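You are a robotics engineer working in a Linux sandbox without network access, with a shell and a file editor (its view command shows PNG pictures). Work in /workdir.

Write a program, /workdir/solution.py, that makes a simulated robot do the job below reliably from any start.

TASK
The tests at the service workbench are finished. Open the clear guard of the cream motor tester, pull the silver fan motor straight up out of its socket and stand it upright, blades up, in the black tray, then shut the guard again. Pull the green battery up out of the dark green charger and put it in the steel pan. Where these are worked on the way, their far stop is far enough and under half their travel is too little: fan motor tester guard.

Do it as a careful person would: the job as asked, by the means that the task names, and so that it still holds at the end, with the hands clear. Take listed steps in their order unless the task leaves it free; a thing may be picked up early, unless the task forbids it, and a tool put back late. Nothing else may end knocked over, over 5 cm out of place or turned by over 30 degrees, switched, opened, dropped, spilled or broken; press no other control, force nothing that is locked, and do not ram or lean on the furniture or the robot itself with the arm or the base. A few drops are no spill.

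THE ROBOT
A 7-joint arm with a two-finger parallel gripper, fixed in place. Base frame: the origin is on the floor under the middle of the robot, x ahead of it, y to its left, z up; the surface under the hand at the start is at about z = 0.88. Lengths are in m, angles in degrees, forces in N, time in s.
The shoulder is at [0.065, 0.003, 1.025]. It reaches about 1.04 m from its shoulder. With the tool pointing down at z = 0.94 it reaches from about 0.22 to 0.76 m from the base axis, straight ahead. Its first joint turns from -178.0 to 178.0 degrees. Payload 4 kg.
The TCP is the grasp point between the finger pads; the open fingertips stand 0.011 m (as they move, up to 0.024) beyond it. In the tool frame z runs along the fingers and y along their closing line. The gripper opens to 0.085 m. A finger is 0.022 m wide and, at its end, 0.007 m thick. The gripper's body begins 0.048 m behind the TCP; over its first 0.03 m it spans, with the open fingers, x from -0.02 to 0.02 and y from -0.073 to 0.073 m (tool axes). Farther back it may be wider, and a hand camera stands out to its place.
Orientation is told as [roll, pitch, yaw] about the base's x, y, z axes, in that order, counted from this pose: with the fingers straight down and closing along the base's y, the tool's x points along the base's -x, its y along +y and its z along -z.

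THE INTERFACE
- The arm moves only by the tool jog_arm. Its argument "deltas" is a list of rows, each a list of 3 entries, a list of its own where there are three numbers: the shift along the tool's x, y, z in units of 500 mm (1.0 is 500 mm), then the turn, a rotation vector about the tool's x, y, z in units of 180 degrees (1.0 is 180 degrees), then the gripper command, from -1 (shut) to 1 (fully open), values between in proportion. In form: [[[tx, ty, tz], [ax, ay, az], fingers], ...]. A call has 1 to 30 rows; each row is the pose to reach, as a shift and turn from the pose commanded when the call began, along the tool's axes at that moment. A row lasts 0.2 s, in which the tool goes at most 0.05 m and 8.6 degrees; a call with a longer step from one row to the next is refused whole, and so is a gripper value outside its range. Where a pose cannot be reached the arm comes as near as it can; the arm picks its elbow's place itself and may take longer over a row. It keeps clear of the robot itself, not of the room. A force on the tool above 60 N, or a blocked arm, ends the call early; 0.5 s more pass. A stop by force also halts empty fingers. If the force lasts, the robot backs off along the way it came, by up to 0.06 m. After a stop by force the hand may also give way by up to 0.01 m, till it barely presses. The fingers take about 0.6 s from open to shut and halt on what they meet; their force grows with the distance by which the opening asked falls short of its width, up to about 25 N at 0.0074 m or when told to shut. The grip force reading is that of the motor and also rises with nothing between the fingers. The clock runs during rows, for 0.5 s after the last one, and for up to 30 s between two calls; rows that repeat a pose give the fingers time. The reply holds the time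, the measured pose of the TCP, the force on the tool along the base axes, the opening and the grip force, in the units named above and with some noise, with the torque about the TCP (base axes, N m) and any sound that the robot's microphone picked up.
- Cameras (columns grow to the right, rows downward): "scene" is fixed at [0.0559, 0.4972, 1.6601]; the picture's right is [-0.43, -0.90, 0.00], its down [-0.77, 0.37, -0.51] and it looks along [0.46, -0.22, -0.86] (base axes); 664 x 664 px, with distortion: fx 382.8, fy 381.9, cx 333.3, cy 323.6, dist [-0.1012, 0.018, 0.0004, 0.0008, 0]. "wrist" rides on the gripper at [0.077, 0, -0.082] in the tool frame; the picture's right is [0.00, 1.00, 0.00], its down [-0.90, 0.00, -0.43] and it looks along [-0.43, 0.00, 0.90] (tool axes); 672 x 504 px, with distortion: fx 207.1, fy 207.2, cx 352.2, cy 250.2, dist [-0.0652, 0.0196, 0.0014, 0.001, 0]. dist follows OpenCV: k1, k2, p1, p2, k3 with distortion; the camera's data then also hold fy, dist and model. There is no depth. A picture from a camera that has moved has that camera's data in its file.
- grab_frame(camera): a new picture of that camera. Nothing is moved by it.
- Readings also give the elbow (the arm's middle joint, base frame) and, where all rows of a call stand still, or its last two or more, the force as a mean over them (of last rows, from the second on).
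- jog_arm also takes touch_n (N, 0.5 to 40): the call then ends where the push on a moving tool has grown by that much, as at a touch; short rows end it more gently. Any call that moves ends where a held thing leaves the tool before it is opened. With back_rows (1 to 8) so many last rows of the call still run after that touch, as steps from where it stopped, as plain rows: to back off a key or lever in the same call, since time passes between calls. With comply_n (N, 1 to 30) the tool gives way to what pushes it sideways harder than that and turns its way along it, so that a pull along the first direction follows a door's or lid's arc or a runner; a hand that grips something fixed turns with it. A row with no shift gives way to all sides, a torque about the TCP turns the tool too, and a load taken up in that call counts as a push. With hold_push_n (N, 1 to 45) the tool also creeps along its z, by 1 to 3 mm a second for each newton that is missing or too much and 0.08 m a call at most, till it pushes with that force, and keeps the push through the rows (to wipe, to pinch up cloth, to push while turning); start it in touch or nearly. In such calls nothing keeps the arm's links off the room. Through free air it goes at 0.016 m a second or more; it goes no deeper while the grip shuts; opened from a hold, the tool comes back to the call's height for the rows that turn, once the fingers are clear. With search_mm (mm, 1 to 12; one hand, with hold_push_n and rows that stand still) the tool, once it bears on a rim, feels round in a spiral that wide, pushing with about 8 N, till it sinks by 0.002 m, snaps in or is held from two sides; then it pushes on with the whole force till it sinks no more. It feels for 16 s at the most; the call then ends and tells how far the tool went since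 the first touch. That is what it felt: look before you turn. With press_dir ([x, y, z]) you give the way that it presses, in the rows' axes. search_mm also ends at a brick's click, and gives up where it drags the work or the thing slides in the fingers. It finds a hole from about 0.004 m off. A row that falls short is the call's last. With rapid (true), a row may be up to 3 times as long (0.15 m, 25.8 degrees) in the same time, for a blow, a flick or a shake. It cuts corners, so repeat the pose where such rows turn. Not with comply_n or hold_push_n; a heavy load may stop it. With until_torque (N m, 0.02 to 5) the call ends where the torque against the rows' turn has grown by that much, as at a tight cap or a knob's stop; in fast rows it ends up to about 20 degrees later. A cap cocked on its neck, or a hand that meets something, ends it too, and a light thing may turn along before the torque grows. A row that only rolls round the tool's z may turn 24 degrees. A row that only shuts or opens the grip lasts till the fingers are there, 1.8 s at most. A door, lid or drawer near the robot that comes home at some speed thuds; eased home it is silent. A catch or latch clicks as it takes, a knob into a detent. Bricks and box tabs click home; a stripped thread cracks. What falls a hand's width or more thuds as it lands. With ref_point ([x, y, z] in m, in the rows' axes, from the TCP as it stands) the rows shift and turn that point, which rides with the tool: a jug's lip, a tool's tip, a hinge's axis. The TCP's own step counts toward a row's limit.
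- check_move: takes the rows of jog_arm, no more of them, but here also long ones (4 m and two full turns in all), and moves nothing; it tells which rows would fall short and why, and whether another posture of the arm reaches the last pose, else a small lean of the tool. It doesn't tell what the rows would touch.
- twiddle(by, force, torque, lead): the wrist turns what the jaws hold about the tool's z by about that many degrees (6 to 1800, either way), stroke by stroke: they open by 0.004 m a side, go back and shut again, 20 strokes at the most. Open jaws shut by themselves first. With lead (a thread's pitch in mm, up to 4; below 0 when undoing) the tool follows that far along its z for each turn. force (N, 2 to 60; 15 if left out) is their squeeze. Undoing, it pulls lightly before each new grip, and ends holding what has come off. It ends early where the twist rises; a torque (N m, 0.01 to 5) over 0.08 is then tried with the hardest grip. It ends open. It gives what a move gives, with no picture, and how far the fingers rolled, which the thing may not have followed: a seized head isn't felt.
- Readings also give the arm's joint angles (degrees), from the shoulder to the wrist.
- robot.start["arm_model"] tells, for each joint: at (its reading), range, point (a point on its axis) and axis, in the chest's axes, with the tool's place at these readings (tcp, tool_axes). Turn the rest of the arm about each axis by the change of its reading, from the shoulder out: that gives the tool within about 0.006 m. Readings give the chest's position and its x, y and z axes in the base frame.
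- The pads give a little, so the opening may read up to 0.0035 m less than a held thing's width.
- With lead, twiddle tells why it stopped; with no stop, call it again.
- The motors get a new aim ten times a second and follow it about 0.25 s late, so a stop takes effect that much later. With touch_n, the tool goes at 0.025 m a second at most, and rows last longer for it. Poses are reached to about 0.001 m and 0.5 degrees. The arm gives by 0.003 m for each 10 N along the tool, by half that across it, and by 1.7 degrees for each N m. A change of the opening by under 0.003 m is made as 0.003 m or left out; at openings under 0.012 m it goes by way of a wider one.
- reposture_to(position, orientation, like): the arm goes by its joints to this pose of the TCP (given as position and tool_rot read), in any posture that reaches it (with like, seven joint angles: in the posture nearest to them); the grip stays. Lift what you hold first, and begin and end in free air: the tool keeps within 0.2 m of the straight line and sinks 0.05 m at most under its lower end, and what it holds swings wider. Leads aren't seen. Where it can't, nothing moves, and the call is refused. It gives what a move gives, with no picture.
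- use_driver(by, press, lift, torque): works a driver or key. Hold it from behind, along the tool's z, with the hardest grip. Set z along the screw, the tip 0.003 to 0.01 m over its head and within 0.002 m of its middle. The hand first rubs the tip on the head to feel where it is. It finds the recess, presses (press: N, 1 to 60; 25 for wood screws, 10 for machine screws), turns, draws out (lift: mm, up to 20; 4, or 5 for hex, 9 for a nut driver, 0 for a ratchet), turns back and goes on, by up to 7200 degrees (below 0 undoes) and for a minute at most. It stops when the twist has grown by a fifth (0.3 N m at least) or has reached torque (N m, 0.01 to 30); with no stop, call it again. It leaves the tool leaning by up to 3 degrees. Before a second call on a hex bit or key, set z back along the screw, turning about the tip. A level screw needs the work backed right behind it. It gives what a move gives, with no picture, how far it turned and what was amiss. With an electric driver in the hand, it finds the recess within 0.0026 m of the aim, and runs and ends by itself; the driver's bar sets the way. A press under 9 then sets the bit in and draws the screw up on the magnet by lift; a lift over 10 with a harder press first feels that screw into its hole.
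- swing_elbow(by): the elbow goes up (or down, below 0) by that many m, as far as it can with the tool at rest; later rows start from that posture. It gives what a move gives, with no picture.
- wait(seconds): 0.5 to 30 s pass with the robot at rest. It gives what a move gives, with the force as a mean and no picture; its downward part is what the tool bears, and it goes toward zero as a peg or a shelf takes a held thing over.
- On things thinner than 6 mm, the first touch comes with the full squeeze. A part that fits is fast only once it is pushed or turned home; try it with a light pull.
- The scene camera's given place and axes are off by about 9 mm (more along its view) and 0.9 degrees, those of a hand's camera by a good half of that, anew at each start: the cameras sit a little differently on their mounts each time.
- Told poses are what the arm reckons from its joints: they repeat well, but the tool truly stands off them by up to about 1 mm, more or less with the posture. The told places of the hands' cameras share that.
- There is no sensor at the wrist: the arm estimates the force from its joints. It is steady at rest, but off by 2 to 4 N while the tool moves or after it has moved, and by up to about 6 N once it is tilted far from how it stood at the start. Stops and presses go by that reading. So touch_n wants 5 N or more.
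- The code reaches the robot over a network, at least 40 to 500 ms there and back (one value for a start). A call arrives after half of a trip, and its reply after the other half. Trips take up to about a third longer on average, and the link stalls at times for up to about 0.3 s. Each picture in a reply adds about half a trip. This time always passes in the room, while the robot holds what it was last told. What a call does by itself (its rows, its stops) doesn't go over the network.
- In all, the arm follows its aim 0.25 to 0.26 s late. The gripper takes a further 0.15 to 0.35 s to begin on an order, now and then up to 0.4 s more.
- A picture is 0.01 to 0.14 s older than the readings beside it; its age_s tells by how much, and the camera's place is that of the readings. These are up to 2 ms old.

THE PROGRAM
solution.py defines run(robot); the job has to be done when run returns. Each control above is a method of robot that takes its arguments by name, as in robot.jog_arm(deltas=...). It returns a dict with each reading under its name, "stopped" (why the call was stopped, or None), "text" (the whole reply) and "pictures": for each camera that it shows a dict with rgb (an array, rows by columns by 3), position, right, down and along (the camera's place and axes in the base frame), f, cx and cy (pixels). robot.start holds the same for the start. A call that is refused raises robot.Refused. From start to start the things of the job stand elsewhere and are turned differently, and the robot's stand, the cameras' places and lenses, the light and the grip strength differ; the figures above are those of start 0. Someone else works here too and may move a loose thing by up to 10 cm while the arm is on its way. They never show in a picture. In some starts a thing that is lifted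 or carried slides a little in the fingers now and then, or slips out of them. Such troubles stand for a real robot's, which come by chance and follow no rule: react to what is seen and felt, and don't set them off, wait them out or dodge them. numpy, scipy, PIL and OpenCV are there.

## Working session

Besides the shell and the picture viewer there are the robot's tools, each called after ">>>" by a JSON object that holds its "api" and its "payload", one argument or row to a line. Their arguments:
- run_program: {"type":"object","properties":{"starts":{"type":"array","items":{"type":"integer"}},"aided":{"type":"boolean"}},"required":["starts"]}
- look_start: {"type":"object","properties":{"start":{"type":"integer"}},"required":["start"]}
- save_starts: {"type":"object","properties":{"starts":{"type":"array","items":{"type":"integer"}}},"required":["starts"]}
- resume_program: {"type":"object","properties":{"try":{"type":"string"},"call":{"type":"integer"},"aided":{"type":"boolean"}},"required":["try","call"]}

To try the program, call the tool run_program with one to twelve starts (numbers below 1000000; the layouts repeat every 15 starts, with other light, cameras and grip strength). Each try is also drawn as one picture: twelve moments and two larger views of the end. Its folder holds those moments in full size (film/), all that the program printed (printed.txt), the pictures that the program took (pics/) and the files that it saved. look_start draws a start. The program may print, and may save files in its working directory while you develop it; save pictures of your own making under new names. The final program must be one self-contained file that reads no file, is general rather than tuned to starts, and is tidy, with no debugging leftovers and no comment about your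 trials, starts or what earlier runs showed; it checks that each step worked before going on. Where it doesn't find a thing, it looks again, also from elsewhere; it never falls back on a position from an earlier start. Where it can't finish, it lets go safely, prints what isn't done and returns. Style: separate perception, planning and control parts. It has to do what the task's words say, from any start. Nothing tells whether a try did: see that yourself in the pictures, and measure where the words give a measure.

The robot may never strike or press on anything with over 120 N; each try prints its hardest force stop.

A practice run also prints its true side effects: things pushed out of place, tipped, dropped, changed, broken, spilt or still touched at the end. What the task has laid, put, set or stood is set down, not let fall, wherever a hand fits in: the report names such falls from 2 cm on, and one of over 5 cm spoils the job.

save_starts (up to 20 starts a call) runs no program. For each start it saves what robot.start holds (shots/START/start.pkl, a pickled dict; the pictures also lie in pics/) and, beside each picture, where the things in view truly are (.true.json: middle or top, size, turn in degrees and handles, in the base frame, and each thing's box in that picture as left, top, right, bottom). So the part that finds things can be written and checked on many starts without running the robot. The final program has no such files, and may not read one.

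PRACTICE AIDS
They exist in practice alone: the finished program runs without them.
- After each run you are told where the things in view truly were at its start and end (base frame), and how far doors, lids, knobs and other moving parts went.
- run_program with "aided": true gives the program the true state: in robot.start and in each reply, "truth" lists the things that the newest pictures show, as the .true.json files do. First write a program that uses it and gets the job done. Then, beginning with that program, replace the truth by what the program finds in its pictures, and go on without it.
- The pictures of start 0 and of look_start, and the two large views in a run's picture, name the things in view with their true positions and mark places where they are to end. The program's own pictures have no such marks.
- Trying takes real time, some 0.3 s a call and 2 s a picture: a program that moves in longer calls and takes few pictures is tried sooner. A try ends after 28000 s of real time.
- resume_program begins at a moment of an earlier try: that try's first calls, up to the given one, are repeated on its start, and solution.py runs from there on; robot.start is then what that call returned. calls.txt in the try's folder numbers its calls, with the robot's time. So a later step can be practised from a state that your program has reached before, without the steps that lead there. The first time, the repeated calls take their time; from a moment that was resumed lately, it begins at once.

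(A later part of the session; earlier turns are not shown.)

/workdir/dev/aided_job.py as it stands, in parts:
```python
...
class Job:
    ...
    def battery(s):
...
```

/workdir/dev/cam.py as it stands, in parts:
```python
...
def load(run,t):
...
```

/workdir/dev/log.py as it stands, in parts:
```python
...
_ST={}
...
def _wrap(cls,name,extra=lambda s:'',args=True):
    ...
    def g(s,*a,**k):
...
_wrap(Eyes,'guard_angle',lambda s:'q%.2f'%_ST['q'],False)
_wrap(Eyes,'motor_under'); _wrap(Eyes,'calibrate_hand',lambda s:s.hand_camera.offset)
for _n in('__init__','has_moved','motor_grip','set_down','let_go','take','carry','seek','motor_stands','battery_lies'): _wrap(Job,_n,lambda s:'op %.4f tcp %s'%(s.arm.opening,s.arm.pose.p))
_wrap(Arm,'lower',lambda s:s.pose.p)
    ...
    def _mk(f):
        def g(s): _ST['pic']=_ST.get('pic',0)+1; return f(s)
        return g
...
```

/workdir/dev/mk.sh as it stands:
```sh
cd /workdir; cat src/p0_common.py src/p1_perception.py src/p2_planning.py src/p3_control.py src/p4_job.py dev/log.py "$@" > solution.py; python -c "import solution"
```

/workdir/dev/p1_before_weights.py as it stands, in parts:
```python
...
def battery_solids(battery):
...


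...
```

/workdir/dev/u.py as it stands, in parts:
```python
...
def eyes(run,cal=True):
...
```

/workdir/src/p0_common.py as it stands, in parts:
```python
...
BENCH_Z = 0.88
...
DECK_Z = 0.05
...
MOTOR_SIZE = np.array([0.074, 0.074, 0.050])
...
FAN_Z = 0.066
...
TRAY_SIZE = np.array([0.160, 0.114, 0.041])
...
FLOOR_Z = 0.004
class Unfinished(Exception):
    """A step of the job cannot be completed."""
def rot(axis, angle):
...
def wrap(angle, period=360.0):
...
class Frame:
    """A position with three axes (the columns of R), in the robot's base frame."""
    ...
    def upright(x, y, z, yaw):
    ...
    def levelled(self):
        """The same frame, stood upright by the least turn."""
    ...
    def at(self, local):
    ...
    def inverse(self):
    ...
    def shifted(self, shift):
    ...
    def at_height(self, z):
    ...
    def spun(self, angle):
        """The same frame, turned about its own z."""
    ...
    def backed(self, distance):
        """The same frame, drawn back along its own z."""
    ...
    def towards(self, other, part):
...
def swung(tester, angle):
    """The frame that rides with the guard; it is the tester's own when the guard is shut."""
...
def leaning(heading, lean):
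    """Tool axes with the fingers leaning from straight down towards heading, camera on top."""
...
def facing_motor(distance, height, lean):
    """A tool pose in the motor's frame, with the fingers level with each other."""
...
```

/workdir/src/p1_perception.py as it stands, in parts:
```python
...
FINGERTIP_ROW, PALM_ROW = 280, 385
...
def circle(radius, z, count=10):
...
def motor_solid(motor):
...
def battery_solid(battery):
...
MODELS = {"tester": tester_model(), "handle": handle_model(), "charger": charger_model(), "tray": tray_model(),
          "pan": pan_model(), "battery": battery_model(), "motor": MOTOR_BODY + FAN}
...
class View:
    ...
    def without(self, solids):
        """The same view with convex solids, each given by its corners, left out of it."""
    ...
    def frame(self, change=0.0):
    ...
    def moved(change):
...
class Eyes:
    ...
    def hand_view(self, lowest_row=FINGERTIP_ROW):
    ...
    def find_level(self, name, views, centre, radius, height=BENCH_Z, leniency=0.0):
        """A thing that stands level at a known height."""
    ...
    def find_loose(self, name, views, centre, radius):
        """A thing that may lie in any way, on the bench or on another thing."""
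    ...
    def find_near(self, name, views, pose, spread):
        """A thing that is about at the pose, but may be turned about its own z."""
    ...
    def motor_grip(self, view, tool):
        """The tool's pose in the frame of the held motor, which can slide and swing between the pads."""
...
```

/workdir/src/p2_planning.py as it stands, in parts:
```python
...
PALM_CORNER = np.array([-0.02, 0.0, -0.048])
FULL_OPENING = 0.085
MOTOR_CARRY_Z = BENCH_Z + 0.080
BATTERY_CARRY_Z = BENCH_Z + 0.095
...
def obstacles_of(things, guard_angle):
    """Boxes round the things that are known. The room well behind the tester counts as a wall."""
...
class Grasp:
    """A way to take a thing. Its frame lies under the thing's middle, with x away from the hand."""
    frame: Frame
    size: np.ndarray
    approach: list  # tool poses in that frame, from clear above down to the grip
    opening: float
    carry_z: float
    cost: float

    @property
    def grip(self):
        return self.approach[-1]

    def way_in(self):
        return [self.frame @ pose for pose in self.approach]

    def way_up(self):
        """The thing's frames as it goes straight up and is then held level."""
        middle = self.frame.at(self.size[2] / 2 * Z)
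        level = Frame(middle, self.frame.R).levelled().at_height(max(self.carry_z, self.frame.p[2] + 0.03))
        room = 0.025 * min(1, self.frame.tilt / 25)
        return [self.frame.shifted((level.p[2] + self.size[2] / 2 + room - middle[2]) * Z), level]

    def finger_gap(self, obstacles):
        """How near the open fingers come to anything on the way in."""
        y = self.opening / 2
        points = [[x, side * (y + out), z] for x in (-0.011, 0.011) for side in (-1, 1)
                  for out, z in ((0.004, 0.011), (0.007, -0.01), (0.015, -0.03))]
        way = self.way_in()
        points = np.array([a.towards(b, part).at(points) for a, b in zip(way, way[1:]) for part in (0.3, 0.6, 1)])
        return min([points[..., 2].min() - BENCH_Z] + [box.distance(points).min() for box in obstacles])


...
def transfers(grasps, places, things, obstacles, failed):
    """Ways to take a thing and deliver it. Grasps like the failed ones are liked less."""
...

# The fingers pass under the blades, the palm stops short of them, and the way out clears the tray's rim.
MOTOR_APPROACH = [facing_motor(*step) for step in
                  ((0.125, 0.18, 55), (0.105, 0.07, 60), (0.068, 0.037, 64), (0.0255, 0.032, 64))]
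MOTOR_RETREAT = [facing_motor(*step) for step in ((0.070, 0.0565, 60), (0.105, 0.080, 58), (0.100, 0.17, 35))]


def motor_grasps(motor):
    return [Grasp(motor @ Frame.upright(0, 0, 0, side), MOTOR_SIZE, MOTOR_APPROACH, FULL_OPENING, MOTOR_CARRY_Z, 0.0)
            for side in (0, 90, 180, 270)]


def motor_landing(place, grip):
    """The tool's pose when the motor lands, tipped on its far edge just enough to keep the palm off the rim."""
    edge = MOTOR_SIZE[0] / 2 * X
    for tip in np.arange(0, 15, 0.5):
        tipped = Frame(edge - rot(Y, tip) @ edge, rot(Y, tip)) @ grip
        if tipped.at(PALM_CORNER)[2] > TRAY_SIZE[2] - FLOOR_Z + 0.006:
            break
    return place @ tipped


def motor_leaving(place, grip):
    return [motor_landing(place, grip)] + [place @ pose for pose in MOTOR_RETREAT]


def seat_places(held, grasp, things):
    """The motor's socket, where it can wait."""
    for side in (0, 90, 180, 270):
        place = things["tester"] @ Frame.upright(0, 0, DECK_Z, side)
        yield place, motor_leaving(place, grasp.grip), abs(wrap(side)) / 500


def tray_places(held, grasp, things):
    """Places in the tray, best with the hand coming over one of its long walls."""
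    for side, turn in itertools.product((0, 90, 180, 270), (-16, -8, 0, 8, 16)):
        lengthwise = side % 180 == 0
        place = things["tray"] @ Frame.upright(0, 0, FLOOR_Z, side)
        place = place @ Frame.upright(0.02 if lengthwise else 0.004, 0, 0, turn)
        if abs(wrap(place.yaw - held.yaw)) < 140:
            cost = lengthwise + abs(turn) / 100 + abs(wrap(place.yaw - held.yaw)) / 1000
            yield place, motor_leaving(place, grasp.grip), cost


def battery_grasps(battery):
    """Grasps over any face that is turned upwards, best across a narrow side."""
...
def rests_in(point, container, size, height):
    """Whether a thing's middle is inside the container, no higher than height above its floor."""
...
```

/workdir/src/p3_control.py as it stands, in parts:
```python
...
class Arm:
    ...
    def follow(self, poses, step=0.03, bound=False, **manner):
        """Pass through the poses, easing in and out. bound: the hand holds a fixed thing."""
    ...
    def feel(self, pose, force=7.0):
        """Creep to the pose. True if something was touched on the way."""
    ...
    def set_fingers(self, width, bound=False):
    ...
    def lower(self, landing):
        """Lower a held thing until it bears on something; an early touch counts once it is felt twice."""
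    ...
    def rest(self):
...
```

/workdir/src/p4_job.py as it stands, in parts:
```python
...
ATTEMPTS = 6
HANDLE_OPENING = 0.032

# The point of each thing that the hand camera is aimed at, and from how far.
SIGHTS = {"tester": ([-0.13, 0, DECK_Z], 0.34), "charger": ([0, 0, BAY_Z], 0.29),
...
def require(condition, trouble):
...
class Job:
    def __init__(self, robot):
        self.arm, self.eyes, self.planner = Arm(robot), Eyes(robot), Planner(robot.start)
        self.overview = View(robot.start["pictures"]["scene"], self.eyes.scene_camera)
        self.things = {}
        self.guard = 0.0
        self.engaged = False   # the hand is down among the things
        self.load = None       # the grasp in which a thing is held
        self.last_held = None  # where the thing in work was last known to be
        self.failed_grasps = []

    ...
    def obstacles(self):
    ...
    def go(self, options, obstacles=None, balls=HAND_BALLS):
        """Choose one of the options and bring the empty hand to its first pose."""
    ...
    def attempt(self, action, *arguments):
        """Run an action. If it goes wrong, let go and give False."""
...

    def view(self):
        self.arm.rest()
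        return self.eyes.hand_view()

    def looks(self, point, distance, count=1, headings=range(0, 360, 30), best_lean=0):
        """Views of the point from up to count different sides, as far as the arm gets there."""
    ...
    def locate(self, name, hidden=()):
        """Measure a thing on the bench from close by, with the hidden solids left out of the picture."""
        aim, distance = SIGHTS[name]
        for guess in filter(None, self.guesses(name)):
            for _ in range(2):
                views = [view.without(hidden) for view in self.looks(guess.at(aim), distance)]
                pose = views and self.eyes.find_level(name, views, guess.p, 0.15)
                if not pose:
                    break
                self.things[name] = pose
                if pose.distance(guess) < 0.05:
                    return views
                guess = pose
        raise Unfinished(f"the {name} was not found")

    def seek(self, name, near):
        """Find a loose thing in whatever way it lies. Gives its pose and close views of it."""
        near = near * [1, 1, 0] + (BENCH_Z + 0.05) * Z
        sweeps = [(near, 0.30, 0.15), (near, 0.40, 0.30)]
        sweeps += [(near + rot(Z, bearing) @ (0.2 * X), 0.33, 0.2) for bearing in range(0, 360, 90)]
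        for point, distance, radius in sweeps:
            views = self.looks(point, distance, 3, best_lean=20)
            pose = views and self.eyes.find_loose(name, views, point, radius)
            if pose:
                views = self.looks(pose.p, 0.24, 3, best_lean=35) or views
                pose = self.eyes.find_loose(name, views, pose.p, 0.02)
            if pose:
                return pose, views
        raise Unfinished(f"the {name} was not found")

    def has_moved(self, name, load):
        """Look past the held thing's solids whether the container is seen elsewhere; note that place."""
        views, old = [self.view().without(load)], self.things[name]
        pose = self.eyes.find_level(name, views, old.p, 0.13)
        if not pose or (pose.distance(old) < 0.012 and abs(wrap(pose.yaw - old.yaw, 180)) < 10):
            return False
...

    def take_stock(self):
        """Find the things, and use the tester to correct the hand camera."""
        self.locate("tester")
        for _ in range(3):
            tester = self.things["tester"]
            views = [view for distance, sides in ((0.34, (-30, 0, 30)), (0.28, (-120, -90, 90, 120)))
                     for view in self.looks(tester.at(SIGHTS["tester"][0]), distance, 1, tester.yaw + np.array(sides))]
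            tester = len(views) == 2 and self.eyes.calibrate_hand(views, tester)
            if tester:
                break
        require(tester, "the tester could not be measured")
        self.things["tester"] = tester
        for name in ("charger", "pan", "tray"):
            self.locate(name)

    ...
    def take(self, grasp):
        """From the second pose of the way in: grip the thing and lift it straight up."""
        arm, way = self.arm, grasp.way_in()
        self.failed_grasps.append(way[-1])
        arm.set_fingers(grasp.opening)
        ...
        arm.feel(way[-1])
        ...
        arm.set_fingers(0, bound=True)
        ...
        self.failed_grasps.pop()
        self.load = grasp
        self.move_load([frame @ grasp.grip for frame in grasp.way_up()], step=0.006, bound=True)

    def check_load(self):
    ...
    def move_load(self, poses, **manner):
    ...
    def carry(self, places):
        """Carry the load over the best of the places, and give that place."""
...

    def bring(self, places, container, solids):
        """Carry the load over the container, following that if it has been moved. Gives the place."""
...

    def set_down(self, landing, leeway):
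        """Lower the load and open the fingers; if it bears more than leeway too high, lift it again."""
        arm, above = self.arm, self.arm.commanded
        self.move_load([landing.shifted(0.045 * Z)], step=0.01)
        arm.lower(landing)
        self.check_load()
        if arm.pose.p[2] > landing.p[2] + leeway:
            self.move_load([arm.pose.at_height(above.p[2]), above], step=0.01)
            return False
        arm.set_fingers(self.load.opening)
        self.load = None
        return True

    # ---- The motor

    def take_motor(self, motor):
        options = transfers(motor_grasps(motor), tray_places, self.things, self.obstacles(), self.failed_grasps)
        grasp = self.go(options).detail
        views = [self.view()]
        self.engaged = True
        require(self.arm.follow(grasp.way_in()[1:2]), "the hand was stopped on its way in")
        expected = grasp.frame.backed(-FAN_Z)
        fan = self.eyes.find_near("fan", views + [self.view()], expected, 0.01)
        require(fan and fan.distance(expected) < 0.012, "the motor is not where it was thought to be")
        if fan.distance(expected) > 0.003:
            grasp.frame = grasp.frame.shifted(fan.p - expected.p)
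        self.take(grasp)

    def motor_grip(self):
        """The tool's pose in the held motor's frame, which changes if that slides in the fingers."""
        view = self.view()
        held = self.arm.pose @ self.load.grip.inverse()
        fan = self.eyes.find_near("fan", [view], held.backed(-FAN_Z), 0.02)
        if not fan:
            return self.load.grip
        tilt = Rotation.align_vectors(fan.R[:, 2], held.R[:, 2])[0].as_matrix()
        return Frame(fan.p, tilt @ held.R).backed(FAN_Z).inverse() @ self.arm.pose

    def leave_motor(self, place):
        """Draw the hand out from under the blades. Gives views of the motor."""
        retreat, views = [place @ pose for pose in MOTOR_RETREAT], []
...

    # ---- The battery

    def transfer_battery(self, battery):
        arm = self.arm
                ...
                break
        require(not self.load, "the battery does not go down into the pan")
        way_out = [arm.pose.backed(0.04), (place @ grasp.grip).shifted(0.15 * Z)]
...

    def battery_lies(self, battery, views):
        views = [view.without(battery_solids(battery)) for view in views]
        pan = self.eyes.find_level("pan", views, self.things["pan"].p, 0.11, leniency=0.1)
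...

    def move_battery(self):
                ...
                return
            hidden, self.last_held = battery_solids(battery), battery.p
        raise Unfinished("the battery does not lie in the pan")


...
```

```bash
cd /workdir && cp -r src dev/src_cw4 && python - <<'EOF'
import re
def sub(path, old, new):
    s=open(path).read()
    assert s.count(old)==1,(path,old,s.count(old))
    open(path,'w').write(s.replace(old,new))
def between(path, a, b, new):
    s=open(path).read()
    i=s.index(a); j=s.index(b,i)
    open(path,'w').write(s[:i]+new+s[j:])
P2='src/p2_planning.py'; P4='src/p4_job.py'; P1='src/p1_perception.py'
sub(P2,'MOTOR_CARRY_Z = BENCH_Z + 0.080','MOTOR_CARRY_Z = BENCH_Z + 0.090')
sub(P2,'FULL_OPENING = 0.085\n','PAD_MIDDLE = 0.008\nFULL_OPENING = 0.085\nMOTOR_LEAN = 64.0\n')
sub(P2,'''    carry_z: float
    cost: float

''','''    carry_z: float
    cost: float
    turn: float = 0.0  # about the vertical, once it is lifted

''')
between(P2,'    def way_up(self):','    def finger_gap','''    def way_up(self):
        """The thing's frames as it goes straight up, is turned and is then held level."""
        middle = self.frame.at(self.size[2] / 2 * Z)
        level = Frame(middle, self.frame.R).levelled().spun(self.turn)
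        level = level.at_height(max(self.carry_z, self.frame.p[2] + 0.03))
        room = 0.025 * min(1, self.frame.tilt / 25)
        lifted = self.frame.shifted((level.p[2] + self.size[2] / 2 + room - middle[2]) * Z)
        way = [Frame(lifted.p, rot(Z, part * self.turn) @ lifted.R) for part in (0, 0.5, 1)]
        return way + [way[-1].towards(level, 0.5), level]

''')
between(P2,'# The fingers pass under the blades','def tray_places','''# The fingers pass under the blades, the palm stops short of them, and the way out clears the tray's rim.
MOTOR_APPROACH = [facing_motor(*step) for step in
                  ((0.125, 0.18, 55), (0.105, 0.07, 60), (0.068, 0.037, MOTOR_LEAN), (0.0255, 0.032, MOTOR_LEAN))]
MOTOR_RETREAT = [facing_motor(*step) for step in ((0.070, 0.0565, 60), (0.105, 0.080, 58), (0.100, 0.17, 35))]


def motor_grasps(motor):
    turns = (0, -90, 90, 180) if motor.tilt > 30 else (0,)
    return [Grasp(motor.spun(side), MOTOR_SIZE, MOTOR_APPROACH, FULL_OPENING, MOTOR_CARRY_Z, abs(turn) / 1000, turn)
            for side, turn in itertools.product((0, 90, 180, 270), turns)]


def swing_of(grip):
    """How far the motor has swung forward between the pads."""
    return float(np.degrees(np.arccos(-grip.R[2, 2]))) - MOTOR_LEAN


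def motor_landing(place, grip):
    """Tool poses that set the motor on its far edge and roll it back by as much as it has swung.

    It stays tipped just enough to keep the palm off the tray's rim.
    """
    def pose(tip, swing):
        edge, tipped = MOTOR_SIZE[0] / 2 * X, rot(Y, tip + swing)
        hand = Frame(grip.at(PAD_MIDDLE * Z), leaning(0, MOTOR_LEAN + swing)).backed(PAD_MIDDLE)
        return Frame(edge - tipped @ edge, tipped) @ hand

    rim = TRAY_SIZE[2] - FLOOR_Z + 0.006
    tip = next((tip for tip in np.arange(0, 15, 0.5) if pose(tip, 0).at(PALM_CORNER)[2] > rim), 15)
    return [place @ pose(tip, swing) for swing in np.arange(max(swing_of(grip), 0), -2, -4)]


def motor_leaving(place, grip):
    return motor_landing(place, grip)[-1:] + [place @ pose for pose in MOTOR_RETREAT]


def deck_places(held, grasp, things):
    """A free spot on the tester, between its socket and its display, where the motor can be gripped anew."""
    for side in range(-120, 121, 30):
        place = things["tester"] @ Frame.upright(-0.098, 0.035, DECK_Z, side)
        yield place, motor_leaving(place, grasp.grip), abs(wrap(place.yaw - held.yaw)) / 1000


''')
s=open(P2).read().rstrip('\n')+'''


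def lies_free(middle, things):
    """Whether a loose thing can have its middle there, outside the bench, the tester and the charger."""
    solids = obstacles_of({name: things[name] for name in ("tester", "charger")}, None)
    return middle[2] > BENCH_Z + 0.018 and all(solid.distance(middle) > 0.012 for solid in solids)


'''
open(P2,'w').write(s)

sub(P4,'HANDLE_OPENING = 0.032\n','HANDLE_OPENING = 0.032\nMOST_SWING = 15.0  # a motor that has swung farther in the fingers does not fit into the tray\n')
sub(P4,'''        self.last_held = None''','''        self.grip = None       # the tool's pose in the frame of that thing, as last measured
        self.last_held = None''')
sub(P4,'''    def view(self):
        self.arm.rest()
        return self.eyes.hand_view()
''','''    def view(self, lowest_row=FINGERTIP_ROW):
        self.arm.rest()
        return self.eyes.hand_view(lowest_row)
''')
sub(P4,'''self.eyes.find_level(name, views, guess.p, 0.15)''','''self.eyes.find_level(name, views, guess.p, 0.15, leniency=0.25 * bool(hidden))''')
between(P4,'''            pose = views and self.eyes.find_loose(name, views, point, radius)''','    def take_stock','''            for count in (3, 2):
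                pose = views and self.eyes.find_loose(name, views, point, radius)
        raise Unfinished(f"the {name} was not found")

''')
between(P4,'    def seek(','    def take_stock','''    def seek(self, name, near):
        """Find a loose thing in whatever way it lies. Gives its pose and close views of it."""
        def sighting(views, point, radius):
            pose = len(views) > 1 and self.eyes.find_loose(name, views, point, radius)
            return pose and lies_free(pose.at(MODELS[name].middle), self.things) and pose

        near = near * [1, 1, 0] + (BENCH_Z + 0.05) * Z
        sweeps = [(near, 0.30, 0.15), (near, 0.40, 0.30)]
        sweeps += [(near + rot(Z, bearing) @ (0.2 * X), 0.33, 0.2) for bearing in range(0, 360, 90)]
        for point, distance, radius in sweeps:
            pose = sighting(self.looks(point, distance, 3, best_lean=20), point, radius)
            if pose:
                point = pose.at(MODELS[name].middle)
                views = self.looks(point, 0.24, 3, best_lean=35)
                pose = sighting(views, point, 0.02)
            if pose:
                return pose, views
        raise Unfinished(f"the {name} was not found")

''')
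sub(P4,'''        self.load = grasp
''','''        self.load, self.grip = grasp, grasp.grip
''')
between(P4,'    def bring(','    # ---- The battery','''    def set_down(self, landing, leeway):
        """Lower the load to the landing's first pose, pass the others and open the fingers.

        If it bears more than leeway too high, lift it again and give False.
        """
        arm, above = self.arm, self.arm.commanded
        self.move_load([landing[0].shifted(0.045 * Z)], step=0.01)
        arm.lower(landing[0])
        self.check_load()
        excess = arm.pose.p[2] - landing[0].p[2]
        if excess > leeway:
            height = max(above.p[2], arm.pose.p[2] + self.load.carry_z - BENCH_Z - 0.03)
            self.move_load([arm.pose.at_height(height), above.at_height(height)], step=0.01)
            return False
        if landing[1:]:
            arm.follow([pose.shifted(excess * Z) for pose in landing[1:]], step=0.003, touch_n=20)
        arm.set_fingers(self.load.opening)
        self.load = None
        return True

    # ---- The motor

    def take_motor(self, motor):
        options = transfers(motor_grasps(motor), tray_places, self.things, self.obstacles(), self.failed_grasps)
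        grasp = self.go(options).detail
        views = [self.view()]
        self.engaged = True
        require(self.arm.follow(grasp.way_in()[1:2]), "the hand was stopped on its way in")
        seen = self.eyes.find_near("motor", views + [self.view()], grasp.frame, 0.01)
        require(seen, "the motor is not seen where it was thought to be")
        miss = seen.at(FAN_Z * Z) - grasp.frame.at(FAN_Z * Z)
        require(np.linalg.norm(miss) < 0.012, "the motor has moved")
        if np.linalg.norm(miss) > 0.003:
            grasp.frame = grasp.frame.shifted(miss)
        self.take(grasp)

    def measure_swing(self):
        """See how the motor hangs in the fingers, and raise the hand by as much as it has sagged."""
        arm = self.arm
        self.grip = self.eyes.motor_grip(self.view(PALM_ROW), arm.pose) or self.grip
        self.check_load()
        sag = MOTOR_CARRY_Z - motor_solid(arm.pose @ self.grip.inverse())[:, 2].min()
        if sag > 0.008:
            self.move_load([arm.commanded.shifted(sag * Z)], step=0.01)
        return swing_of(self.grip)

    def stand_motor(self, places, most_swing, leeway):
        """Stand the held motor at one of the places and give that; None if it is still in the fingers."""
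        if self.measure_swing() > most_swing:
            return None
        place = self.carry(places)
        swing = self.measure_swing()
        place = place.shifted(-0.0005 * np.clip(swing, 0, MOST_SWING) * place.R[:, 0])
        return place if swing <= most_swing and self.set_down(motor_landing(place, self.grip), leeway) else None

    def leave_motor(self, place):
        """Draw the hand out from under the blades. Gives views of the motor."""
        retreat, views = [place @ pose for pose in MOTOR_RETREAT], []
        self.arm.feel(retreat[0], 8.0)
        for pose in retreat[1:]:
            require(self.arm.follow([pose]), "the hand was stopped on its way out")
            views.append(self.view())
        self.engaged = False
        return views

    def transfer_motor(self, motor):
        self.take_motor(motor)
        place = self.stand_motor(tray_places, MOST_SWING, 0.015) or self.stand_motor(tray_places, MOST_SWING, 0.015)
        if not place:
            self.leave_motor(self.stand_motor(deck_places, 180, 0.015) or self.stand_motor(deck_places, 180, np.inf))
            raise Unfinished("the motor had to be put down for a new grip")
        views = self.leave_motor(place)
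        motor = self.eyes.find_near("motor", views, place, 0.03)
        require(motor and self.motor_stands(motor, views), "the motor is not seen standing in the tray")

    def motor_stands(self, motor, views):
        views = [view.without([motor.at(circle(0.045, FAN_Z))]) for view in views]
        tray = self.eyes.find_level("tray", views, self.things["tray"].p, 0.11, leniency=0.27)
        return bool(tray) and motor.tilt < 7 and rests_in(motor.at(FAN_Z * Z), tray, TRAY_SIZE, FAN_Z + 0.01)

    def move_motor(self):
        motor, hidden = self.things["tester"].shifted(DECK_Z * Z), []
        self.failed_grasps, self.last_held = [], motor.p
        for _ in range(ATTEMPTS):
            self.locate("tray", hidden)
            if self.attempt(self.transfer_motor, motor):
                return
            motor, views = self.seek("motor", self.last_held)
            if self.motor_stands(motor, views):
                return
            hidden, self.last_held = [motor.at(circle(0.045, FAN_Z)), motor_solid(motor)], motor.p
        raise Unfinished("the motor does not stand in the tray")

''')
between(P4,'    def transfer_battery(','        require(not self.load, "the battery','''    def carry_to_pan(self, relation):
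        """Carry the battery over the pan, following that if it has been moved. Gives the place."""
        for _ in range(3):
            place, old = self.carry(pan_places), self.things["pan"]
            view = self.view().without([battery_solid(self.arm.pose @ self.grip.inverse() @ relation)])
            pan = self.eyes.find_level("pan", [view], old.p, 0.13)
            if not pan or (pan.distance(old) < 0.012 and abs(wrap(pan.yaw - old.yaw, 180)) < 10):
                return place
            self.things["pan"] = pan
        raise Unfinished("the pan does not stay in its place")

    def transfer_battery(self, battery):
        arm = self.arm
        options = transfers(battery_grasps(battery), pan_places, self.things, self.obstacles(), self.failed_grasps)
        grasp = self.go(options).detail
        self.engaged = True
        self.take(grasp)
        relation = grasp.frame.inverse() @ battery
        for _ in range(2):
            place = self.carry_to_pan(relation)
            if self.set_down([place @ grasp.grip], 0.038):
                break
''')
sub(P4,'view.without(battery_solids(battery))','view.without([battery_solid(battery)])')
sub(P4,'hidden, self.last_held = battery_solids(battery), battery.p','hidden, self.last_held = [battery_solid(battery)], battery.p')
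L='dev/log.py'
sub(L,"_wrap(Eyes,'motor_under'); ","_wrap(Eyes,'motor_grip',lambda s:'q%.2f'%_ST['q'],False); ")
sub(L,"'has_moved','motor_grip','set_down'","'carry_to_pan','measure_swing','set_down'")
sub(L,"def g(s): _ST['pic']=_ST.get('pic',0)+1; return f(s)","def g(s,*a): _ST['pic']=_ST.get('pic',0)+1; return f(s,*a)")
EOF
sh dev/mk.sh; grep -n "fan\"\|motor_solids\|battery_solids\|motor_under\|has_moved\|bring(" src/*; awk 'length>120{print FILENAME": "FNR}' src/*; cat dev/t6.py | head -40; cat dev/plantest.py | head -40
```

```text
from t5 import *
ims=[]
for pat in sys.argv[1:]:
  for d in shots(pat):
    t=d['all']['fan motor'];v=View(d['pic'],Camera(1,1));c=v.project(np.array(t['centre']));dist=np.linalg.norm(v.told.p-t['centre']);r=v.lens[0,0]*.1/dist
    M=np.array([[r/200,0,c[0]-r],[0,r/200,c[1]-r]]);im=cv2.warpAffine(v.rgb[...,::-1].astype('uint8'),M,(400,400),flags=cv2.INTER_CUBIC|cv2.WARP_INVERSE_MAP)
    cv2.putText(im,d['name'],(5,16),0,.5,(0,0,255),1);ims.append(im)
print(t)
while len(ims)%4: ims.append(ims[0]*0)
cv2.imwrite('/workdir/dev/v.png',np.vstack([np.hstack(ims[i:i+4]) for i in range(0,len(ims),4)]))
import sys,time;sys.path.insert(0,'/workdir/dev')
from layouts import *
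exec(''.join(open(f'/workdir/src/{f}').read() for f in ('p0_common.py','p2_planning.py')))
np.set_printoptions(precision=0,suppress=True,linewidth=200)
for s in range(15):
    d,L=layout(s);pl=Planner(d);T=Frame.upright(*L['tester']);tray=Frame.upright(*L['tray']);pan=Frame.upright(*L['pan'])
    now=np.array(d['joint angles']);t0=time.time()
    obs=tester_obstacles(T,0)[:2]+[Box.standing(tray,TRAY_SIZE),Box.standing(pan,PAN_SIZE)]
    o,q=pl.choose(guard_options(T,0,95),obs,now);print(s,o.detail,q,'%.2f %.1fs'%(pl.safety,time.time()-t0),end=' ')
    r=pl.route(now,q,obs+tester_obstacles(T,0));print(len(pl.hops(now,r[0])+pl.hops(*r)),'%.1f'%np.abs(r[0]-(now+q)/2).max(),'%.1fs'%(time.time()-t0))
    grasp=Frame(np.array([-.03,0,.033]),leaning(0,60));m=T@Frame.upright(0,0,.05,0);up=m.shifted(.04*Z)
    obs=tester_obstacles(T,95)+[Box.standing(pan,PAN_SIZE)]
    res=[]
    for side in (0,90,180,270):
        opts=[]
        for dy,lw,tm in itertools.product((-12,0,12),(0,1),(.5,1,2)):
            e=tray@Frame.upright(0,0,FLOOR_Z,side+dy);hv=Frame(np.r_[e.p[:2],up.p[2]],e.R)
            edge=np.array([.037,0,0]);fin=e@Frame(edge-rot(Y,10)@edge,rot(Y,10))
            ps=[(m@grasp).backed(.1),m@grasp,up@grasp]+[f@grasp for f in carry(up,hv,lw,tm)]+[fin.shifted(.04*Z)@grasp,fin@grasp,(fin@grasp).backed(.08)]
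            opts.append(Option(ps,abs(dy)/200+lw*.1+abs(np.log(tm))*.02,(side,dy,lw,tm)))
        try:
            o,q=pl.choose(opts,obs,now);print('    ',o.detail,'%.2f'%pl.safety,q,'heading rel tester %.0f'%wrap(tray.yaw+side-T.yaw))
        except Unfinished as e: pass
```

>>> {"api": "run_program", "payload": {
  "starts": [19,6,2,15]
}}

```text
start 19: the program ran to its end; ended at 242 s after 122 calls; force stops 1, the hardest at 60 N; side effects: none; picture: runs/023_start19/film.png
truly, at the start (base frame, m): fan motor tester guard middle [0.51, -0.47, 1.0], turned to -0.0 degrees (shut 0.0, open 95.0); fan motor middle [0.51, -0.475, 0.959], turned -180.0 degrees; tray top [0.36, -0.205, 0.884], turned 14.0 degrees; tool battery middle [0.155, -0.6, 0.94], turned -180.0 degrees; red pan top [0.088, -0.301, 0.884], turned -159.0 degrees; deli tray middle [0.36, -0.205, 0.9], turned 14.0 degrees; fan motor tester test key middle [0.47, -0.305, 0.934], slid to -0.0 (shut 0.0, open 0.003); fan motor tester power switch middle [0.41, -0.305, 0.936], turned to -7.0 degrees (shut -7.0, open 7.0)
truly, at the end (base frame, m): fan motor tester guard middle [0.51, -0.47, 1.0], turned to -0.0 degrees (shut 0.0, open 95.0); fan motor middle [0.366, -0.216, 0.913], turned -171.0 degrees; tray top [0.36, -0.203, 0.884], turned 14.0 degrees; tool battery middle [0.088, -0.302, 0.909], turned 135.0 degrees; red pan top [0.088, -0.301, 0.884], turned -159.0 degrees; drip pan middle [0.088, -0.301, 0.907], turned -159.0 degrees; temperature logger middle [-0.15, -0.165, 0.891], turned -177.0 degrees; temperature logger middle [-0.21, -0.165, 0.891], turned -177.0 degrees; temperature logger middle [-0.27, -0.165, 0.891], turned -175.0 degrees; fan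 motor blades middle [0.366, -0.216, 0.95], turned to 4.5 degrees (shut 0.0, open 360.0); deli tray middle [0.36, -0.203, 0.9], turned 14.0 degrees; temperature logger middle [-0.33, -0.165, 0.891], turned 178.0 degrees; battery charger power switch middle [0.005, -0.555, 0.921], turned to -7.0 degrees (shut -7.0, open 7.0); logger reader read key middle [-0.315, -0.385, 0.924], slid to -0.0 (shut 0.0, open 0.003); fan motor tester power switch middle [0.41, -0.305, 0.936], turned to -7.0 degrees (shut -7.0, open 7.0)
truly, parts that move: fan motor tester guard turns from 0 (shut) to 95 (open) degrees: -0 at the start, -0 to 95 on the way, -0 at the end; fan motor tester test key slides from 0 (shut) to 3 (open) mm: -0 at the start, -0 to -0 on the way, -0 at the end; fan motor tester power switch turns from -7 (shut) to 7 (open) degrees: -7 at the start, -7 to -7 on the way, -7 at the end; fan motor blades turns from 0 (shut) to 360 (open) degrees: 0 at the start, -0.8 to 4.5 on the way, 4.5 at the end; flaring tool screw turns from 0 (shut) to 720 (open) degrees: 0 at the start, 0 to 0 on the way, 0 at the end; battery charger power switch turns from -7 (shut) to 7 (open) degrees: -7 at the start, -7 to -7 on the way, -7 at the end; logger reader read key slides from 0 (shut) to 3 (open) mm: -0 at the start, -0 to -0 on the way, -0 at the end; logger reader print key slides from 0 (shut) to 3 (open) mm: -0 at the start, -0 to -0 on the way, -0 at the end
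The job is done.

start 6: the program ran to its end; ended at 223 s after 117 calls; force stops 0; side effects: none; picture: runs/023_start6/film.png
truly, at the start (base frame, m): fan motor tester guard middle [0.622, -0.113, 1.0], turned to -0.0 degrees (shut 0.0, open 95.0); fan motor middle [0.626, -0.117, 0.959], turned -135.0 degrees; tray top [0.29, -0.137, 0.884], turned -179.0 degrees; tool battery middle [0.463, -0.456, 0.94], turned -135.0 degrees; red pan top [0.153, -0.39, 0.884], turned -72.0 degrees; fan motor tester power switch middle [0.435, -0.067, 0.936], turned to -7.0 degrees (shut -7.0, open 7.0); fan motor tester test key middle [0.477, -0.025, 0.934], slid to -0.0 (shut 0.0, open 0.003); deli tray middle [0.29, -0.137, 0.9], turned -179.0 degrees; fan motor blades middle [0.626, -0.117, 0.996], turned to 0.0 degrees (shut 0.0, open 360.0); flaring tool screw middle [0.689, 0.272, 1.023], turned to 0.0 degrees (shut 0.0, open 720.0)
truly, at the end (base frame, m): fan motor tester guard middle [0.622, -0.113, 1.0], turned to -0.0 degrees (shut 0.0, open 95.0); fan motor middle [0.288, -0.144, 0.913], turned 173.0 degrees; tray top [0.29, -0.137, 0.884], turned -179.0 degrees; tool battery middle [0.152, -0.391, 0.909], turned -135.0 degrees; red pan top [0.153, -0.39, 0.884], turned -72.0 degrees; temperature logger middle [-0.083, -0.458, 0.891], turned -132.0 degrees; drip pan middle [0.153, -0.39, 0.907], turned -72.0 degrees; logger reader read key middle [-0.021, -0.636, 0.924], slid to -0.0 (shut 0.0, open 0.003); temperature logger middle [-0.126, -0.501, 0.891], turned -132.0 degrees; logger reader print key middle [-0.059, -0.674, 0.924], slid to -0.0 (shut 0.0, open 0.003); temperature logger middle [-0.168, -0.543, 0.891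], turned -130.0 degrees; logger reader power switch middle [-0.096, -0.71, 0.926], turned to -7.0 degrees (shut -7.0, open 7.0); temperature logger middle [-0.211, -0.585, 0.891], turned -137.0 degrees; battery charger power switch middle [0.325, -0.53, 0.921], turned to -7.0 degrees (shut -7.0, open 7.0); fan motor blades middle [0.288, -0.144, 0.95], turned to 3.1 degrees (shut 0.0, open 360.0); deli tray middle [0.29, -0.137, 0.9], turned -179.0 degrees
truly, parts that move: fan motor tester guard turns from 0 (shut) to 95 (open) degrees: -0 at the start, -0 to 95 on the way, -0 at the end; fan motor tester power switch turns from -7 (shut) to 7 (open) degrees: -7 at the start, -7 to -7 on the way, -7 at the end; fan motor tester test key slides from 0 (shut) to 3 (open) mm: -0 at the start, -0 to -0 on the way, -0 at the end; fan motor blades turns from 0 (shut) to 360 (open) degrees: 0 at the start, 0 to 3.1 on the way, 3.1 at the end; flaring tool screw turns from 0 (shut) to 720 (open) degrees: 0 at the start, 0 to 0 on the way, 0 at the end; battery charger power switch turns from -7 (shut) to 7 (open) degrees: -7 at the start, -7 to -7 on the way, -7 at the end; logger reader read key slides from 0 (shut) to 3 (open) mm: -0 at the start, -0 to -0 on the way, -0 at the end; flaring tool clamp turns from 0 (shut) to 110 (open) degrees: -0 at the start, -0 to -0 on the way, -0 at the end
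The job is done.

start 2: the program ran to its end; ended at 166 s after 81 calls; force stops 0; side effects: none; picture: runs/023_start2/film.png
truly, at the start (base frame, m): fan motor tester guard middle [0.46, -0.47, 1.0], turned to -0.0 degrees (shut 0.0, open 95.0); fan motor middle [0.46, -0.475, 0.959], turned -180.0 degrees; tray top [0.294, -0.179, 0.884], turned 106.0 degrees; tool battery middle [0.105, -0.6, 0.94], turned -180.0 degrees; red pan top [0.054, -0.337, 0.884], turned 149.0 degrees; deli tray middle [0.294, -0.179, 0.9], turned 106.0 degrees; fan motor tester power switch middle [0.36, -0.305, 0.936], turned to -7.0 degrees (shut -7.0, open 7.0); fan motor tester test key middle [0.42, -0.305, 0.934], slid to -0.0 (shut 0.0, open 0.003)
truly, at the end (base frame, m): fan motor tester guard middle [0.46, -0.61, 1.089], turned to 95.0 degrees (shut 0.0, open 95.0); fan motor middle [0.285, -0.181, 0.913], turned 122.0 degrees; tool battery middle [0.105, -0.6, 0.94], turned -180.0 degrees; red pan top [0.054, -0.337, 0.884], turned 149.0 degrees; fan motor tester power switch middle [0.36, -0.305, 0.936], turned to -7.0 degrees (shut -7.0, open 7.0); fan motor tester test key middle [0.42, -0.305, 0.934], slid to -0.0 (shut 0.0, open 0.003); fan motor blades middle [0.285, -0.181, 0.95], turned to -0.8 degrees (shut 0.0, open 360.0); deli tray middle [0.293, -0.179, 0.9], turned 106.0 degrees
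truly, parts that move: fan motor tester guard turns from 0 (shut) to 95 (open) degrees: -0 at the start, -0 to 95 on the way, 95 at the end; fan motor tester power switch turns from -7 (shut) to 7 (open) degrees: -7 at the start, -7 to -7 on the way, -7 at the end; fan motor tester test key slides from 0 (shut) to 3 (open) mm: -0 at the start, -0 to -0 on the way, -0 at the end; fan motor blades turns from 0 (shut) to 360 (open) degrees: 0 at the start, -3.1 to 0 on the way, -0.8 at the end; flaring tool screw turns from 0 (shut) to 720 (open) degrees: 0 at the start, 0 to 0 on the way, 0 at the end; battery charger power switch turns from -7 (shut) to 7 (open) degrees: -7 at the start, -7 to -7 on the way, -7 at the end; flaring tool clamp turns from 0 (shut) to 110 (open) degrees: -0 at the start, -0 to -0 on the way, -0 at the end; flaring tool wing nut turns from 0 (shut) to 180 (open) degrees: 0 at the start, 0 to 0 on the way, 0 at the end
Looking again, because the guard's handle was not found.
Stopped, because the guard's handle was not found. Not done: shut the guard; put the battery in the pan.

start 15: the program ran to its end; ended at 222 s after 110 calls; force stops 0; side effects: none; picture: runs/023_start15/film.png
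truly, at the start (base frame, m): fan motor tester guard middle [0.57, 0.51, 1.0], turned to -0.0 degrees (shut 0.0, open 95.0); fan motor middle [0.575, 0.51, 0.959], turned -90.0 degrees; tray top [0.29, 0.352, 0.884], turned -90.0 degrees; tool battery middle [0.7, 0.155, 0.94], turned -90.0 degrees; red pan top [0.303, 0.131, 0.884], turned -94.0 degrees; drip pan middle [0.303, 0.131, 0.907], turned -94.0 degrees; temperature logger middle [0.315, -0.118, 0.891], turned -87.0 degrees; temperature logger middle [0.315, -0.178, 0.891], turned -87.0 degrees; battery charger power switch middle [0.655, 0.005, 0.921], turned to -7.0 degrees (shut -7.0, open 7.0); temperature logger middle [0.315, -0.238, 0.891], turned -85.0 degrees; deli tray middle [0.29, 0.352, 0.9], turned -90.0 degrees; fan motor tester power switch middle [0.405, 0.41, 0.936], turned to -7.0 degrees (shut -7.0, open 7.0); temperature logger middle [0.315, -0.298, 0.891], turned -92.0 degrees; logger reader read key middle [0.485, -0.315, 0.924], slid to -0.0 (shut 0.0, open 0.003)
truly, at the end (base frame, m): fan motor tester guard middle [0.57, 0.51, 1.0], turned to -0.0 degrees (shut 0.0, open 95.0); fan motor middle [0.306, 0.351, 0.913], turned -89.0 degrees; tool battery middle [0.303, 0.131, 0.909], turned -135.0 degrees; red pan top [0.303, 0.131, 0.884], turned -94.0 degrees; fan motor blades middle [0.306, 0.351, 0.95], turned to -0.7 degrees (shut 0.0, open 360.0); fan motor tester power switch middle [0.405, 0.41, 0.936], turned to -7.0 degrees (shut -7.0, open 7.0); deli tray middle [0.297, 0.353, 0.9], turned -90.0 degrees; drip pan middle [0.303, 0.131, 0.907], turned -94.0 degrees; fan motor tester test key middle [0.405, 0.47, 0.934], slid to -0.0 (shut 0.0, open 0.003); battery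 charger power switch middle [0.655, 0.005, 0.921], turned to -7.0 degrees (shut -7.0, open 7.0); temperature logger middle [0.315, -0.118, 0.891], turned -87.0 degrees
truly, parts that move: fan motor tester guard turns from 0 (shut) to 95 (open) degrees: -0 at the start, -0 to 95 on the way, -0 at the end; battery charger power switch turns from -7 (shut) to 7 (open) degrees: -7 at the start, -7 to -7 on the way, -7 at the end; fan motor tester power switch turns from -7 (shut) to 7 (open) degrees: -7 at the start, -7 to -7 on the way, -7 at the end; logger reader read key slides from 0 (shut) to 3 (open) mm: -0 at the start, -0 to -0 on the way, -0 at the end; fan motor tester test key slides from 0 (shut) to 3 (open) mm: -0 at the start, -0 to -0 on the way, -0 at the end; fan motor blades turns from 0 (shut) to 360 (open) degrees: 0 at the start, -0.8 to 0.5 on the way, -0.7 at the end; flaring tool screw turns from 0 (shut) to 720 (open) degrees: 0 at the start, 0 to 0 on the way, 0 at the end; flaring tool clamp turns from 0 (shut) to 110 (open) degrees: -0 at the start, -0 to -0 on the way, -0 at the end
The job is done.
```

```bash
cd /workdir && cut -c1-170 runs/023_start19/log.txt; echo; cut -c1-170 runs/023_start2/log.txt | grep -v route
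```

```text
t0 __init__ Robot -> None op 0.0851 tcp [0.493 0.068 0.983]
t0 find_level tester [1] [0.1 0.  0. ] 0.8 -> ([ 0.511 -0.454  0.88 ] y-89.0 t0.0) q0.50 raw([ 0.511 -0.454  0.88 ] y-89.0 t0.0) pic0
t0 route -> [2] 
t8 find_level tester [1] [ 0.511 -0.454  0.88 ] 0.15 -> None q0.48 raw([ 0.505 -0.471  0.88 ] y-90.3 t0.0) pic1
t8 find_level tester [1] [0.1 0.  0. ] 0.8 -> ([ 0.511 -0.454  0.88 ] y-89.0 t0.0) q0.45 raw([ 0.511 -0.454  0.88 ] y-89.0 t0.0) pic2
t8 route -> [1] 
t12 find_level tester [1] [ 0.511 -0.454  0.88 ] 0.15 -> ([ 0.505 -0.471  0.88 ] y-90.2 t0.0) q0.66 pic3
t12 route -> [1] 
t18 route -> [1] 
t24 find_level tester [1] [ 0.505 -0.471  0.88 ] 0.05 -> ([ 0.51  -0.472  0.88 ] y-90.1 t0.0) q0.60 pic5
t24 find_level tester [1] [ 0.505 -0.471  0.88 ] 0.05 -> ([ 0.505 -0.472  0.88 ] y-90.3 t0.0) q0.59 pic5
t24 calibrate_hand [2] ([ 0.505 -0.471  0.88 ] y-90.2 t0.0) -> ([ 0.51  -0.475  0.88 ] y-90.1 t0.0) [ 0.003  0.002 -0.006  0.003  0.003  0.002]
t24 find_level charger [1] [0.1 0.  0. ] 0.8 -> ([ 0.149 -0.589  0.88 ] y-89.0 t0.0) q0.61 pic5
t24 route -> [1] 
t30 find_level charger [1] [ 0.149 -0.589  0.88 ] 0.15 -> ([ 0.154 -0.6    0.88 ] y-90.2 t0.0) q0.61 pic6
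t30 find_level pan [1] [0.1 0.  0. ] 0.8 -> ([ 0.076 -0.291  0.88 ] y-158.7 t0.0) q0.74 pic6
t30 route -> [1] 
t35 find_level pan [1] [ 0.076 -0.291  0.88 ] 0.15 -> ([ 0.088 -0.301  0.88 ] y-159.6 t0.0) q0.84 pic7
t35 find_level tray [1] [0.1 0.  0. ] 0.8 -> ([ 0.353 -0.183  0.88 ] y15.0 t0.0) q0.62 pic7
t35 route -> [2] 
t45 find_level tray [1] [ 0.353 -0.183  0.88 ] 0.15 -> ([ 0.36  -0.204  0.88 ] y13.8 t0.0) q0.83 pic8
t45 route -> [2] 
t54 guard_angle -> -0.5 q0.73
t76 guard_angle -> 94.25 q0.78
t76 route -> [1] 
t81 find_level tray [1] [ 0.36  -0.204  0.88 ] 0.15 -> ([ 0.36  -0.205  0.88 ] y13.7 t0.0) q0.80 pic11
t81 choose cost 0.16 n135
t81 route -> [1] 
t97 find_near motor [2] ([ 0.51  -0.475  0.93 ] y-90.1 t0.0) 0.01 -> ([ 0.511 -0.476  0.93 ] y-98.1 t1.2) q0.73 pic13
t109 take Grasp -> None op 0.0738 tcp [ 0.51  -0.449  1.002]
t110 motor_grip -> ([-0.027  0.     0.033] y0.0 t117.9) q0.66
t110 measure_swing -> -1.8973728289933334 op 0.0738 tcp [ 0.51  -0.449  1.002]
t110 choose cost 0.16 n45
t117 carry function -> ([ 0.36  -0.209  0.884] y-92.3 t0.0) op 0.0738 tcp [ 0.36  -0.184  1.001]
t118 motor_grip -> ([-0.027  0.     0.034] y0.0 t113.2) q0.68
t118 measure_swing -> 2.7814582725537633 op 0.0738 tcp [ 0.36  -0.184  1.001]
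t124   stop: stopped in row 15: the force on the tool changed by as much as was ask [] [ 0.361 -0.183  0.923] op 0.0738 [1.1, 2.1, -4.9]
t124 lower ([ 0.361 -0.184  0.924] y-92.3 t119.0) -> None [ 0.361 -0.183  0.923]
t127   stop: stopped in row 1: the force on the tool passed its limit at 60 N (the  [] [ 0.361 -0.181  0.922] op 0.0815 [3.6, 1.3, 1.6]
t127 set_down [2] 0.015 -> True op 0.0815 tcp [ 0.361 -0.181  0.922]
t136 find_near motor [2] ([ 0.361 -0.207  0.884] y-92.3 t0.0) 0.03 -> ([ 0.366 -0.216  0.884] y-81.1 t0.4) q0.75 pic17
t136 find_level tray [2] [ 0.36  -0.205  0.88 ] 0.11 -> ([ 0.36  -0.201  0.88 ] y14.3 t0.0) q0.66 pic17
t136 motor_stands ([ 0.366 -0.216  0.884] y-81.1 t0.4) [2] -> True op 0.0851 tcp [ 0.364 -0.107  1.054]
t136 route -> [2] 
t146 guard_angle -> 94.5 q0.77
t168 guard_angle -> -0.25 q0.47
t168 route -> [1] 
t180 find_level charger [1] [ 0.154 -0.6    0.88 ] 0.15 -> ([ 0.154 -0.6    0.88 ] y-90.1 t0.0) q0.62 pic20
t180 find_level battery [1] [ 0.105 -0.58   0.88 ] 0.1 0.9400000000000001 -> ([ 0.155 -0.6    0.94 ] y90.2 t0.0) q0.94 pic20
t180 route -> [2] 
t187 find_level pan [1] [ 0.088 -0.301  0.88 ] 0.15 -> ([ 0.089 -0.301  0.88 ] y20.4 t0.0) q0.82 pic21
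t187 choose cost 0.15 n300
t187 route -> [2] 
t205 take Grasp -> None op 0.0479 tcp [ 0.155 -0.6    1.012]
t205 choose cost 0.09 n15
t209 carry function -> ([ 0.089 -0.301  0.884] y-134.8 t0.0) op 0.0479 tcp [ 0.088 -0.301  1.012]
t210 find_level pan [1] [ 0.089 -0.301  0.88 ] 0.13 -> ([ 0.088 -0.302  0.88 ] y-159.7 t0.0) q0.77 pic22
t210 carry_to_pan ([0.    0.    0.025] y180.0 t0.0) -> ([ 0.089 -0.301  0.884] y-134.8 t0.0) op 0.0479 tcp [ 0.088 -0.301  1.011]
t216   stop: stopped in row 14: the force on the tool changed by as much as was ask [] [ 0.088 -0.302  0.921] op 0.0479 [0.7, 1.1, -1.4]
t216 lower ([ 0.089 -0.301  0.92 ] y-134.8 t168.0) -> None [ 0.088 -0.302  0.921]
t217 set_down [1] 0.038 -> True op 0.0703 tcp [ 0.088 -0.302  0.922]
t220 route -> [2] 
t227 route -> [2] 
t242 find_loose battery [2] [ 0.089 -0.301  0.884] 0.06 -> ([ 0.088 -0.303  0.907] y45.0 t2.5) q0.88 pic24
t242 find_level pan [2] [ 0.089 -0.301  0.88 ] 0.11 -> ([ 0.088 -0.301  0.88 ] y20.5 t0.0) q0.70 pic24
t242 battery_lies ([ 0.088 -0.303  0.907] y45.0 t2.5) [2] -> True op 0.0851 tcp [ 0.02  -0.182  1.059]

t0 __init__ Robot -> None op 0.0851 tcp [0.372 0.024 1.13 ]
t0 find_level tester [1] [0.1 0.  0. ] 0.8 -> ([ 0.462 -0.464  0.88 ] y-90.2 t0.0) q0.61 pic0
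t11 find_level tester [1] [ 0.462 -0.464  0.88 ] 0.15 -> ([ 0.459 -0.474  0.88 ] y-90.3 t0.0) q0.70 pic1
t22 find_level tester [1] [ 0.459 -0.474  0.88 ] 0.05 -> ([ 0.457 -0.476  0.88 ] y-90.3 t0.0) q0.69 pic3
t22 find_level tester [1] [ 0.459 -0.474  0.88 ] 0.05 -> ([ 0.467 -0.472  0.88 ] y-90.5 t0.0) q0.52 raw([ 0.467 -0.472  0.88 ] y-90.5 t0.0) pic3
t22 calibrate_hand [2] ([ 0.459 -0.474  0.88 ] y-90.3 t0.0) -> ([ 0.459 -0.474  0.88 ] y-90.4 t0.0) [-0.002 -0.001  0.01  -0.001  0.006  0.002]
t22 find_level charger [1] [0.1 0.  0. ] 0.8 -> ([ 0.106 -0.585  0.88 ] y-90.3 t0.0) q0.55 raw([ 0.106 -0.585  0.88 ] y-90.3 t0.0) pic3
t28 find_level charger [1] [ 0.106 -0.585  0.88 ] 0.15 -> ([ 0.1   -0.599  0.88 ] y-90.4 t0.0) q0.57 pic4
t28 find_level pan [1] [0.1 0.  0. ] 0.8 -> ([ 0.063 -0.325  0.88 ] y149.1 t0.0) q0.79 pic4
t34 find_level pan [1] [ 0.063 -0.325  0.88 ] 0.15 -> ([ 0.055 -0.336  0.88 ] y-31.1 t0.0) q0.78 pic5
t34 find_level tray [1] [0.1 0.  0. ] 0.8 -> ([ 0.299 -0.172  0.88 ] y105.3 t0.0) q0.58 pic5
t40 find_level tray [1] [ 0.299 -0.172  0.88 ] 0.15 -> ([ 0.293 -0.177  0.88 ] y105.6 t0.0) q0.74 pic6
t51 guard_angle -> -0.25 q0.75
t75 guard_angle -> 95.25 q0.76
t80 find_level tray [1] [ 0.293 -0.177  0.88 ] 0.15 -> ([ 0.293 -0.177  0.88 ] y105.6 t0.0) q0.73 pic9
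t80 choose cost 0.22 n135
t97 find_near motor [2] ([ 0.459 -0.474  0.93 ] y-90.4 t0.0) 0.01 -> ([ 0.463 -0.478  0.927] y-92.2 t1.9) q0.71 pic11
t109 take Grasp -> None op 0.0739 tcp [ 0.463 -0.45   1.002]
t111 motor_grip -> ([-0.032  0.     0.038] y0.0 t122.2) q0.58
t111 measure_swing -> -6.202673593462386 op 0.0739 tcp [ 0.463 -0.45   1.001]
t111 choose cost 0.22 n45
t117 carry function -> ([ 0.289 -0.178  0.884] y-148.4 t0.0) op 0.0739 tcp [ 0.311 -0.164  1.   ]
t118 motor_grip -> ([-0.025  0.     0.031] y0.0 t117.5) q0.64
t118 measure_swing -> -1.5219726281520352 op 0.0739 tcp [ 0.311 -0.165  1.   ]
t125   stop: stopped in row 15: the force on the tool changed by as much as was ask [] [ 0.308 -0.167  0.917] op 0.0739 [0.5, -1.0, -5.0]
t125 lower ([ 0.308 -0.167  0.92 ] y-148.4 t121.0) -> None [ 0.308 -0.167  0.917]
t126 set_down [1] 0.015 -> True op 0.0851 tcp [ 0.308 -0.167  0.917]
t137 find_near motor [2] ([ 0.289 -0.178  0.884] y-148.4 t0.0) 0.03 -> ([ 0.287 -0.182  0.882] y-149.5 t0.8) q0.75 pic15
t137 find_level tray [2] [ 0.293 -0.177  0.88 ] 0.11 -> ([ 0.296 -0.18   0.88 ] y105.5 t0.0) q0.50 raw([ 0.296 -0.18   0.88 ] y105.5 t0.0) pic15
t137 motor_stands ([ 0.287 -0.182  0.882] y-149.5 t0.8) [2] -> True op 0.0851 tcp [ 0.374 -0.126  1.054]
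t146 guard_angle -> None q0.31
t160 choose RAISED it is out of reach 28
t160 guard_angle -> None q0.19
t160 let_go -> None op 0.0851 tcp [ 0.377 -0.332  1.306]
t162 guard_angle -> None q0.19
t166 choose RAISED it is out of reach 28
t166 guard_angle -> None q0.19
t166 let_go -> None op 0.0851 tcp [ 0.377 -0.332  1.306]
```

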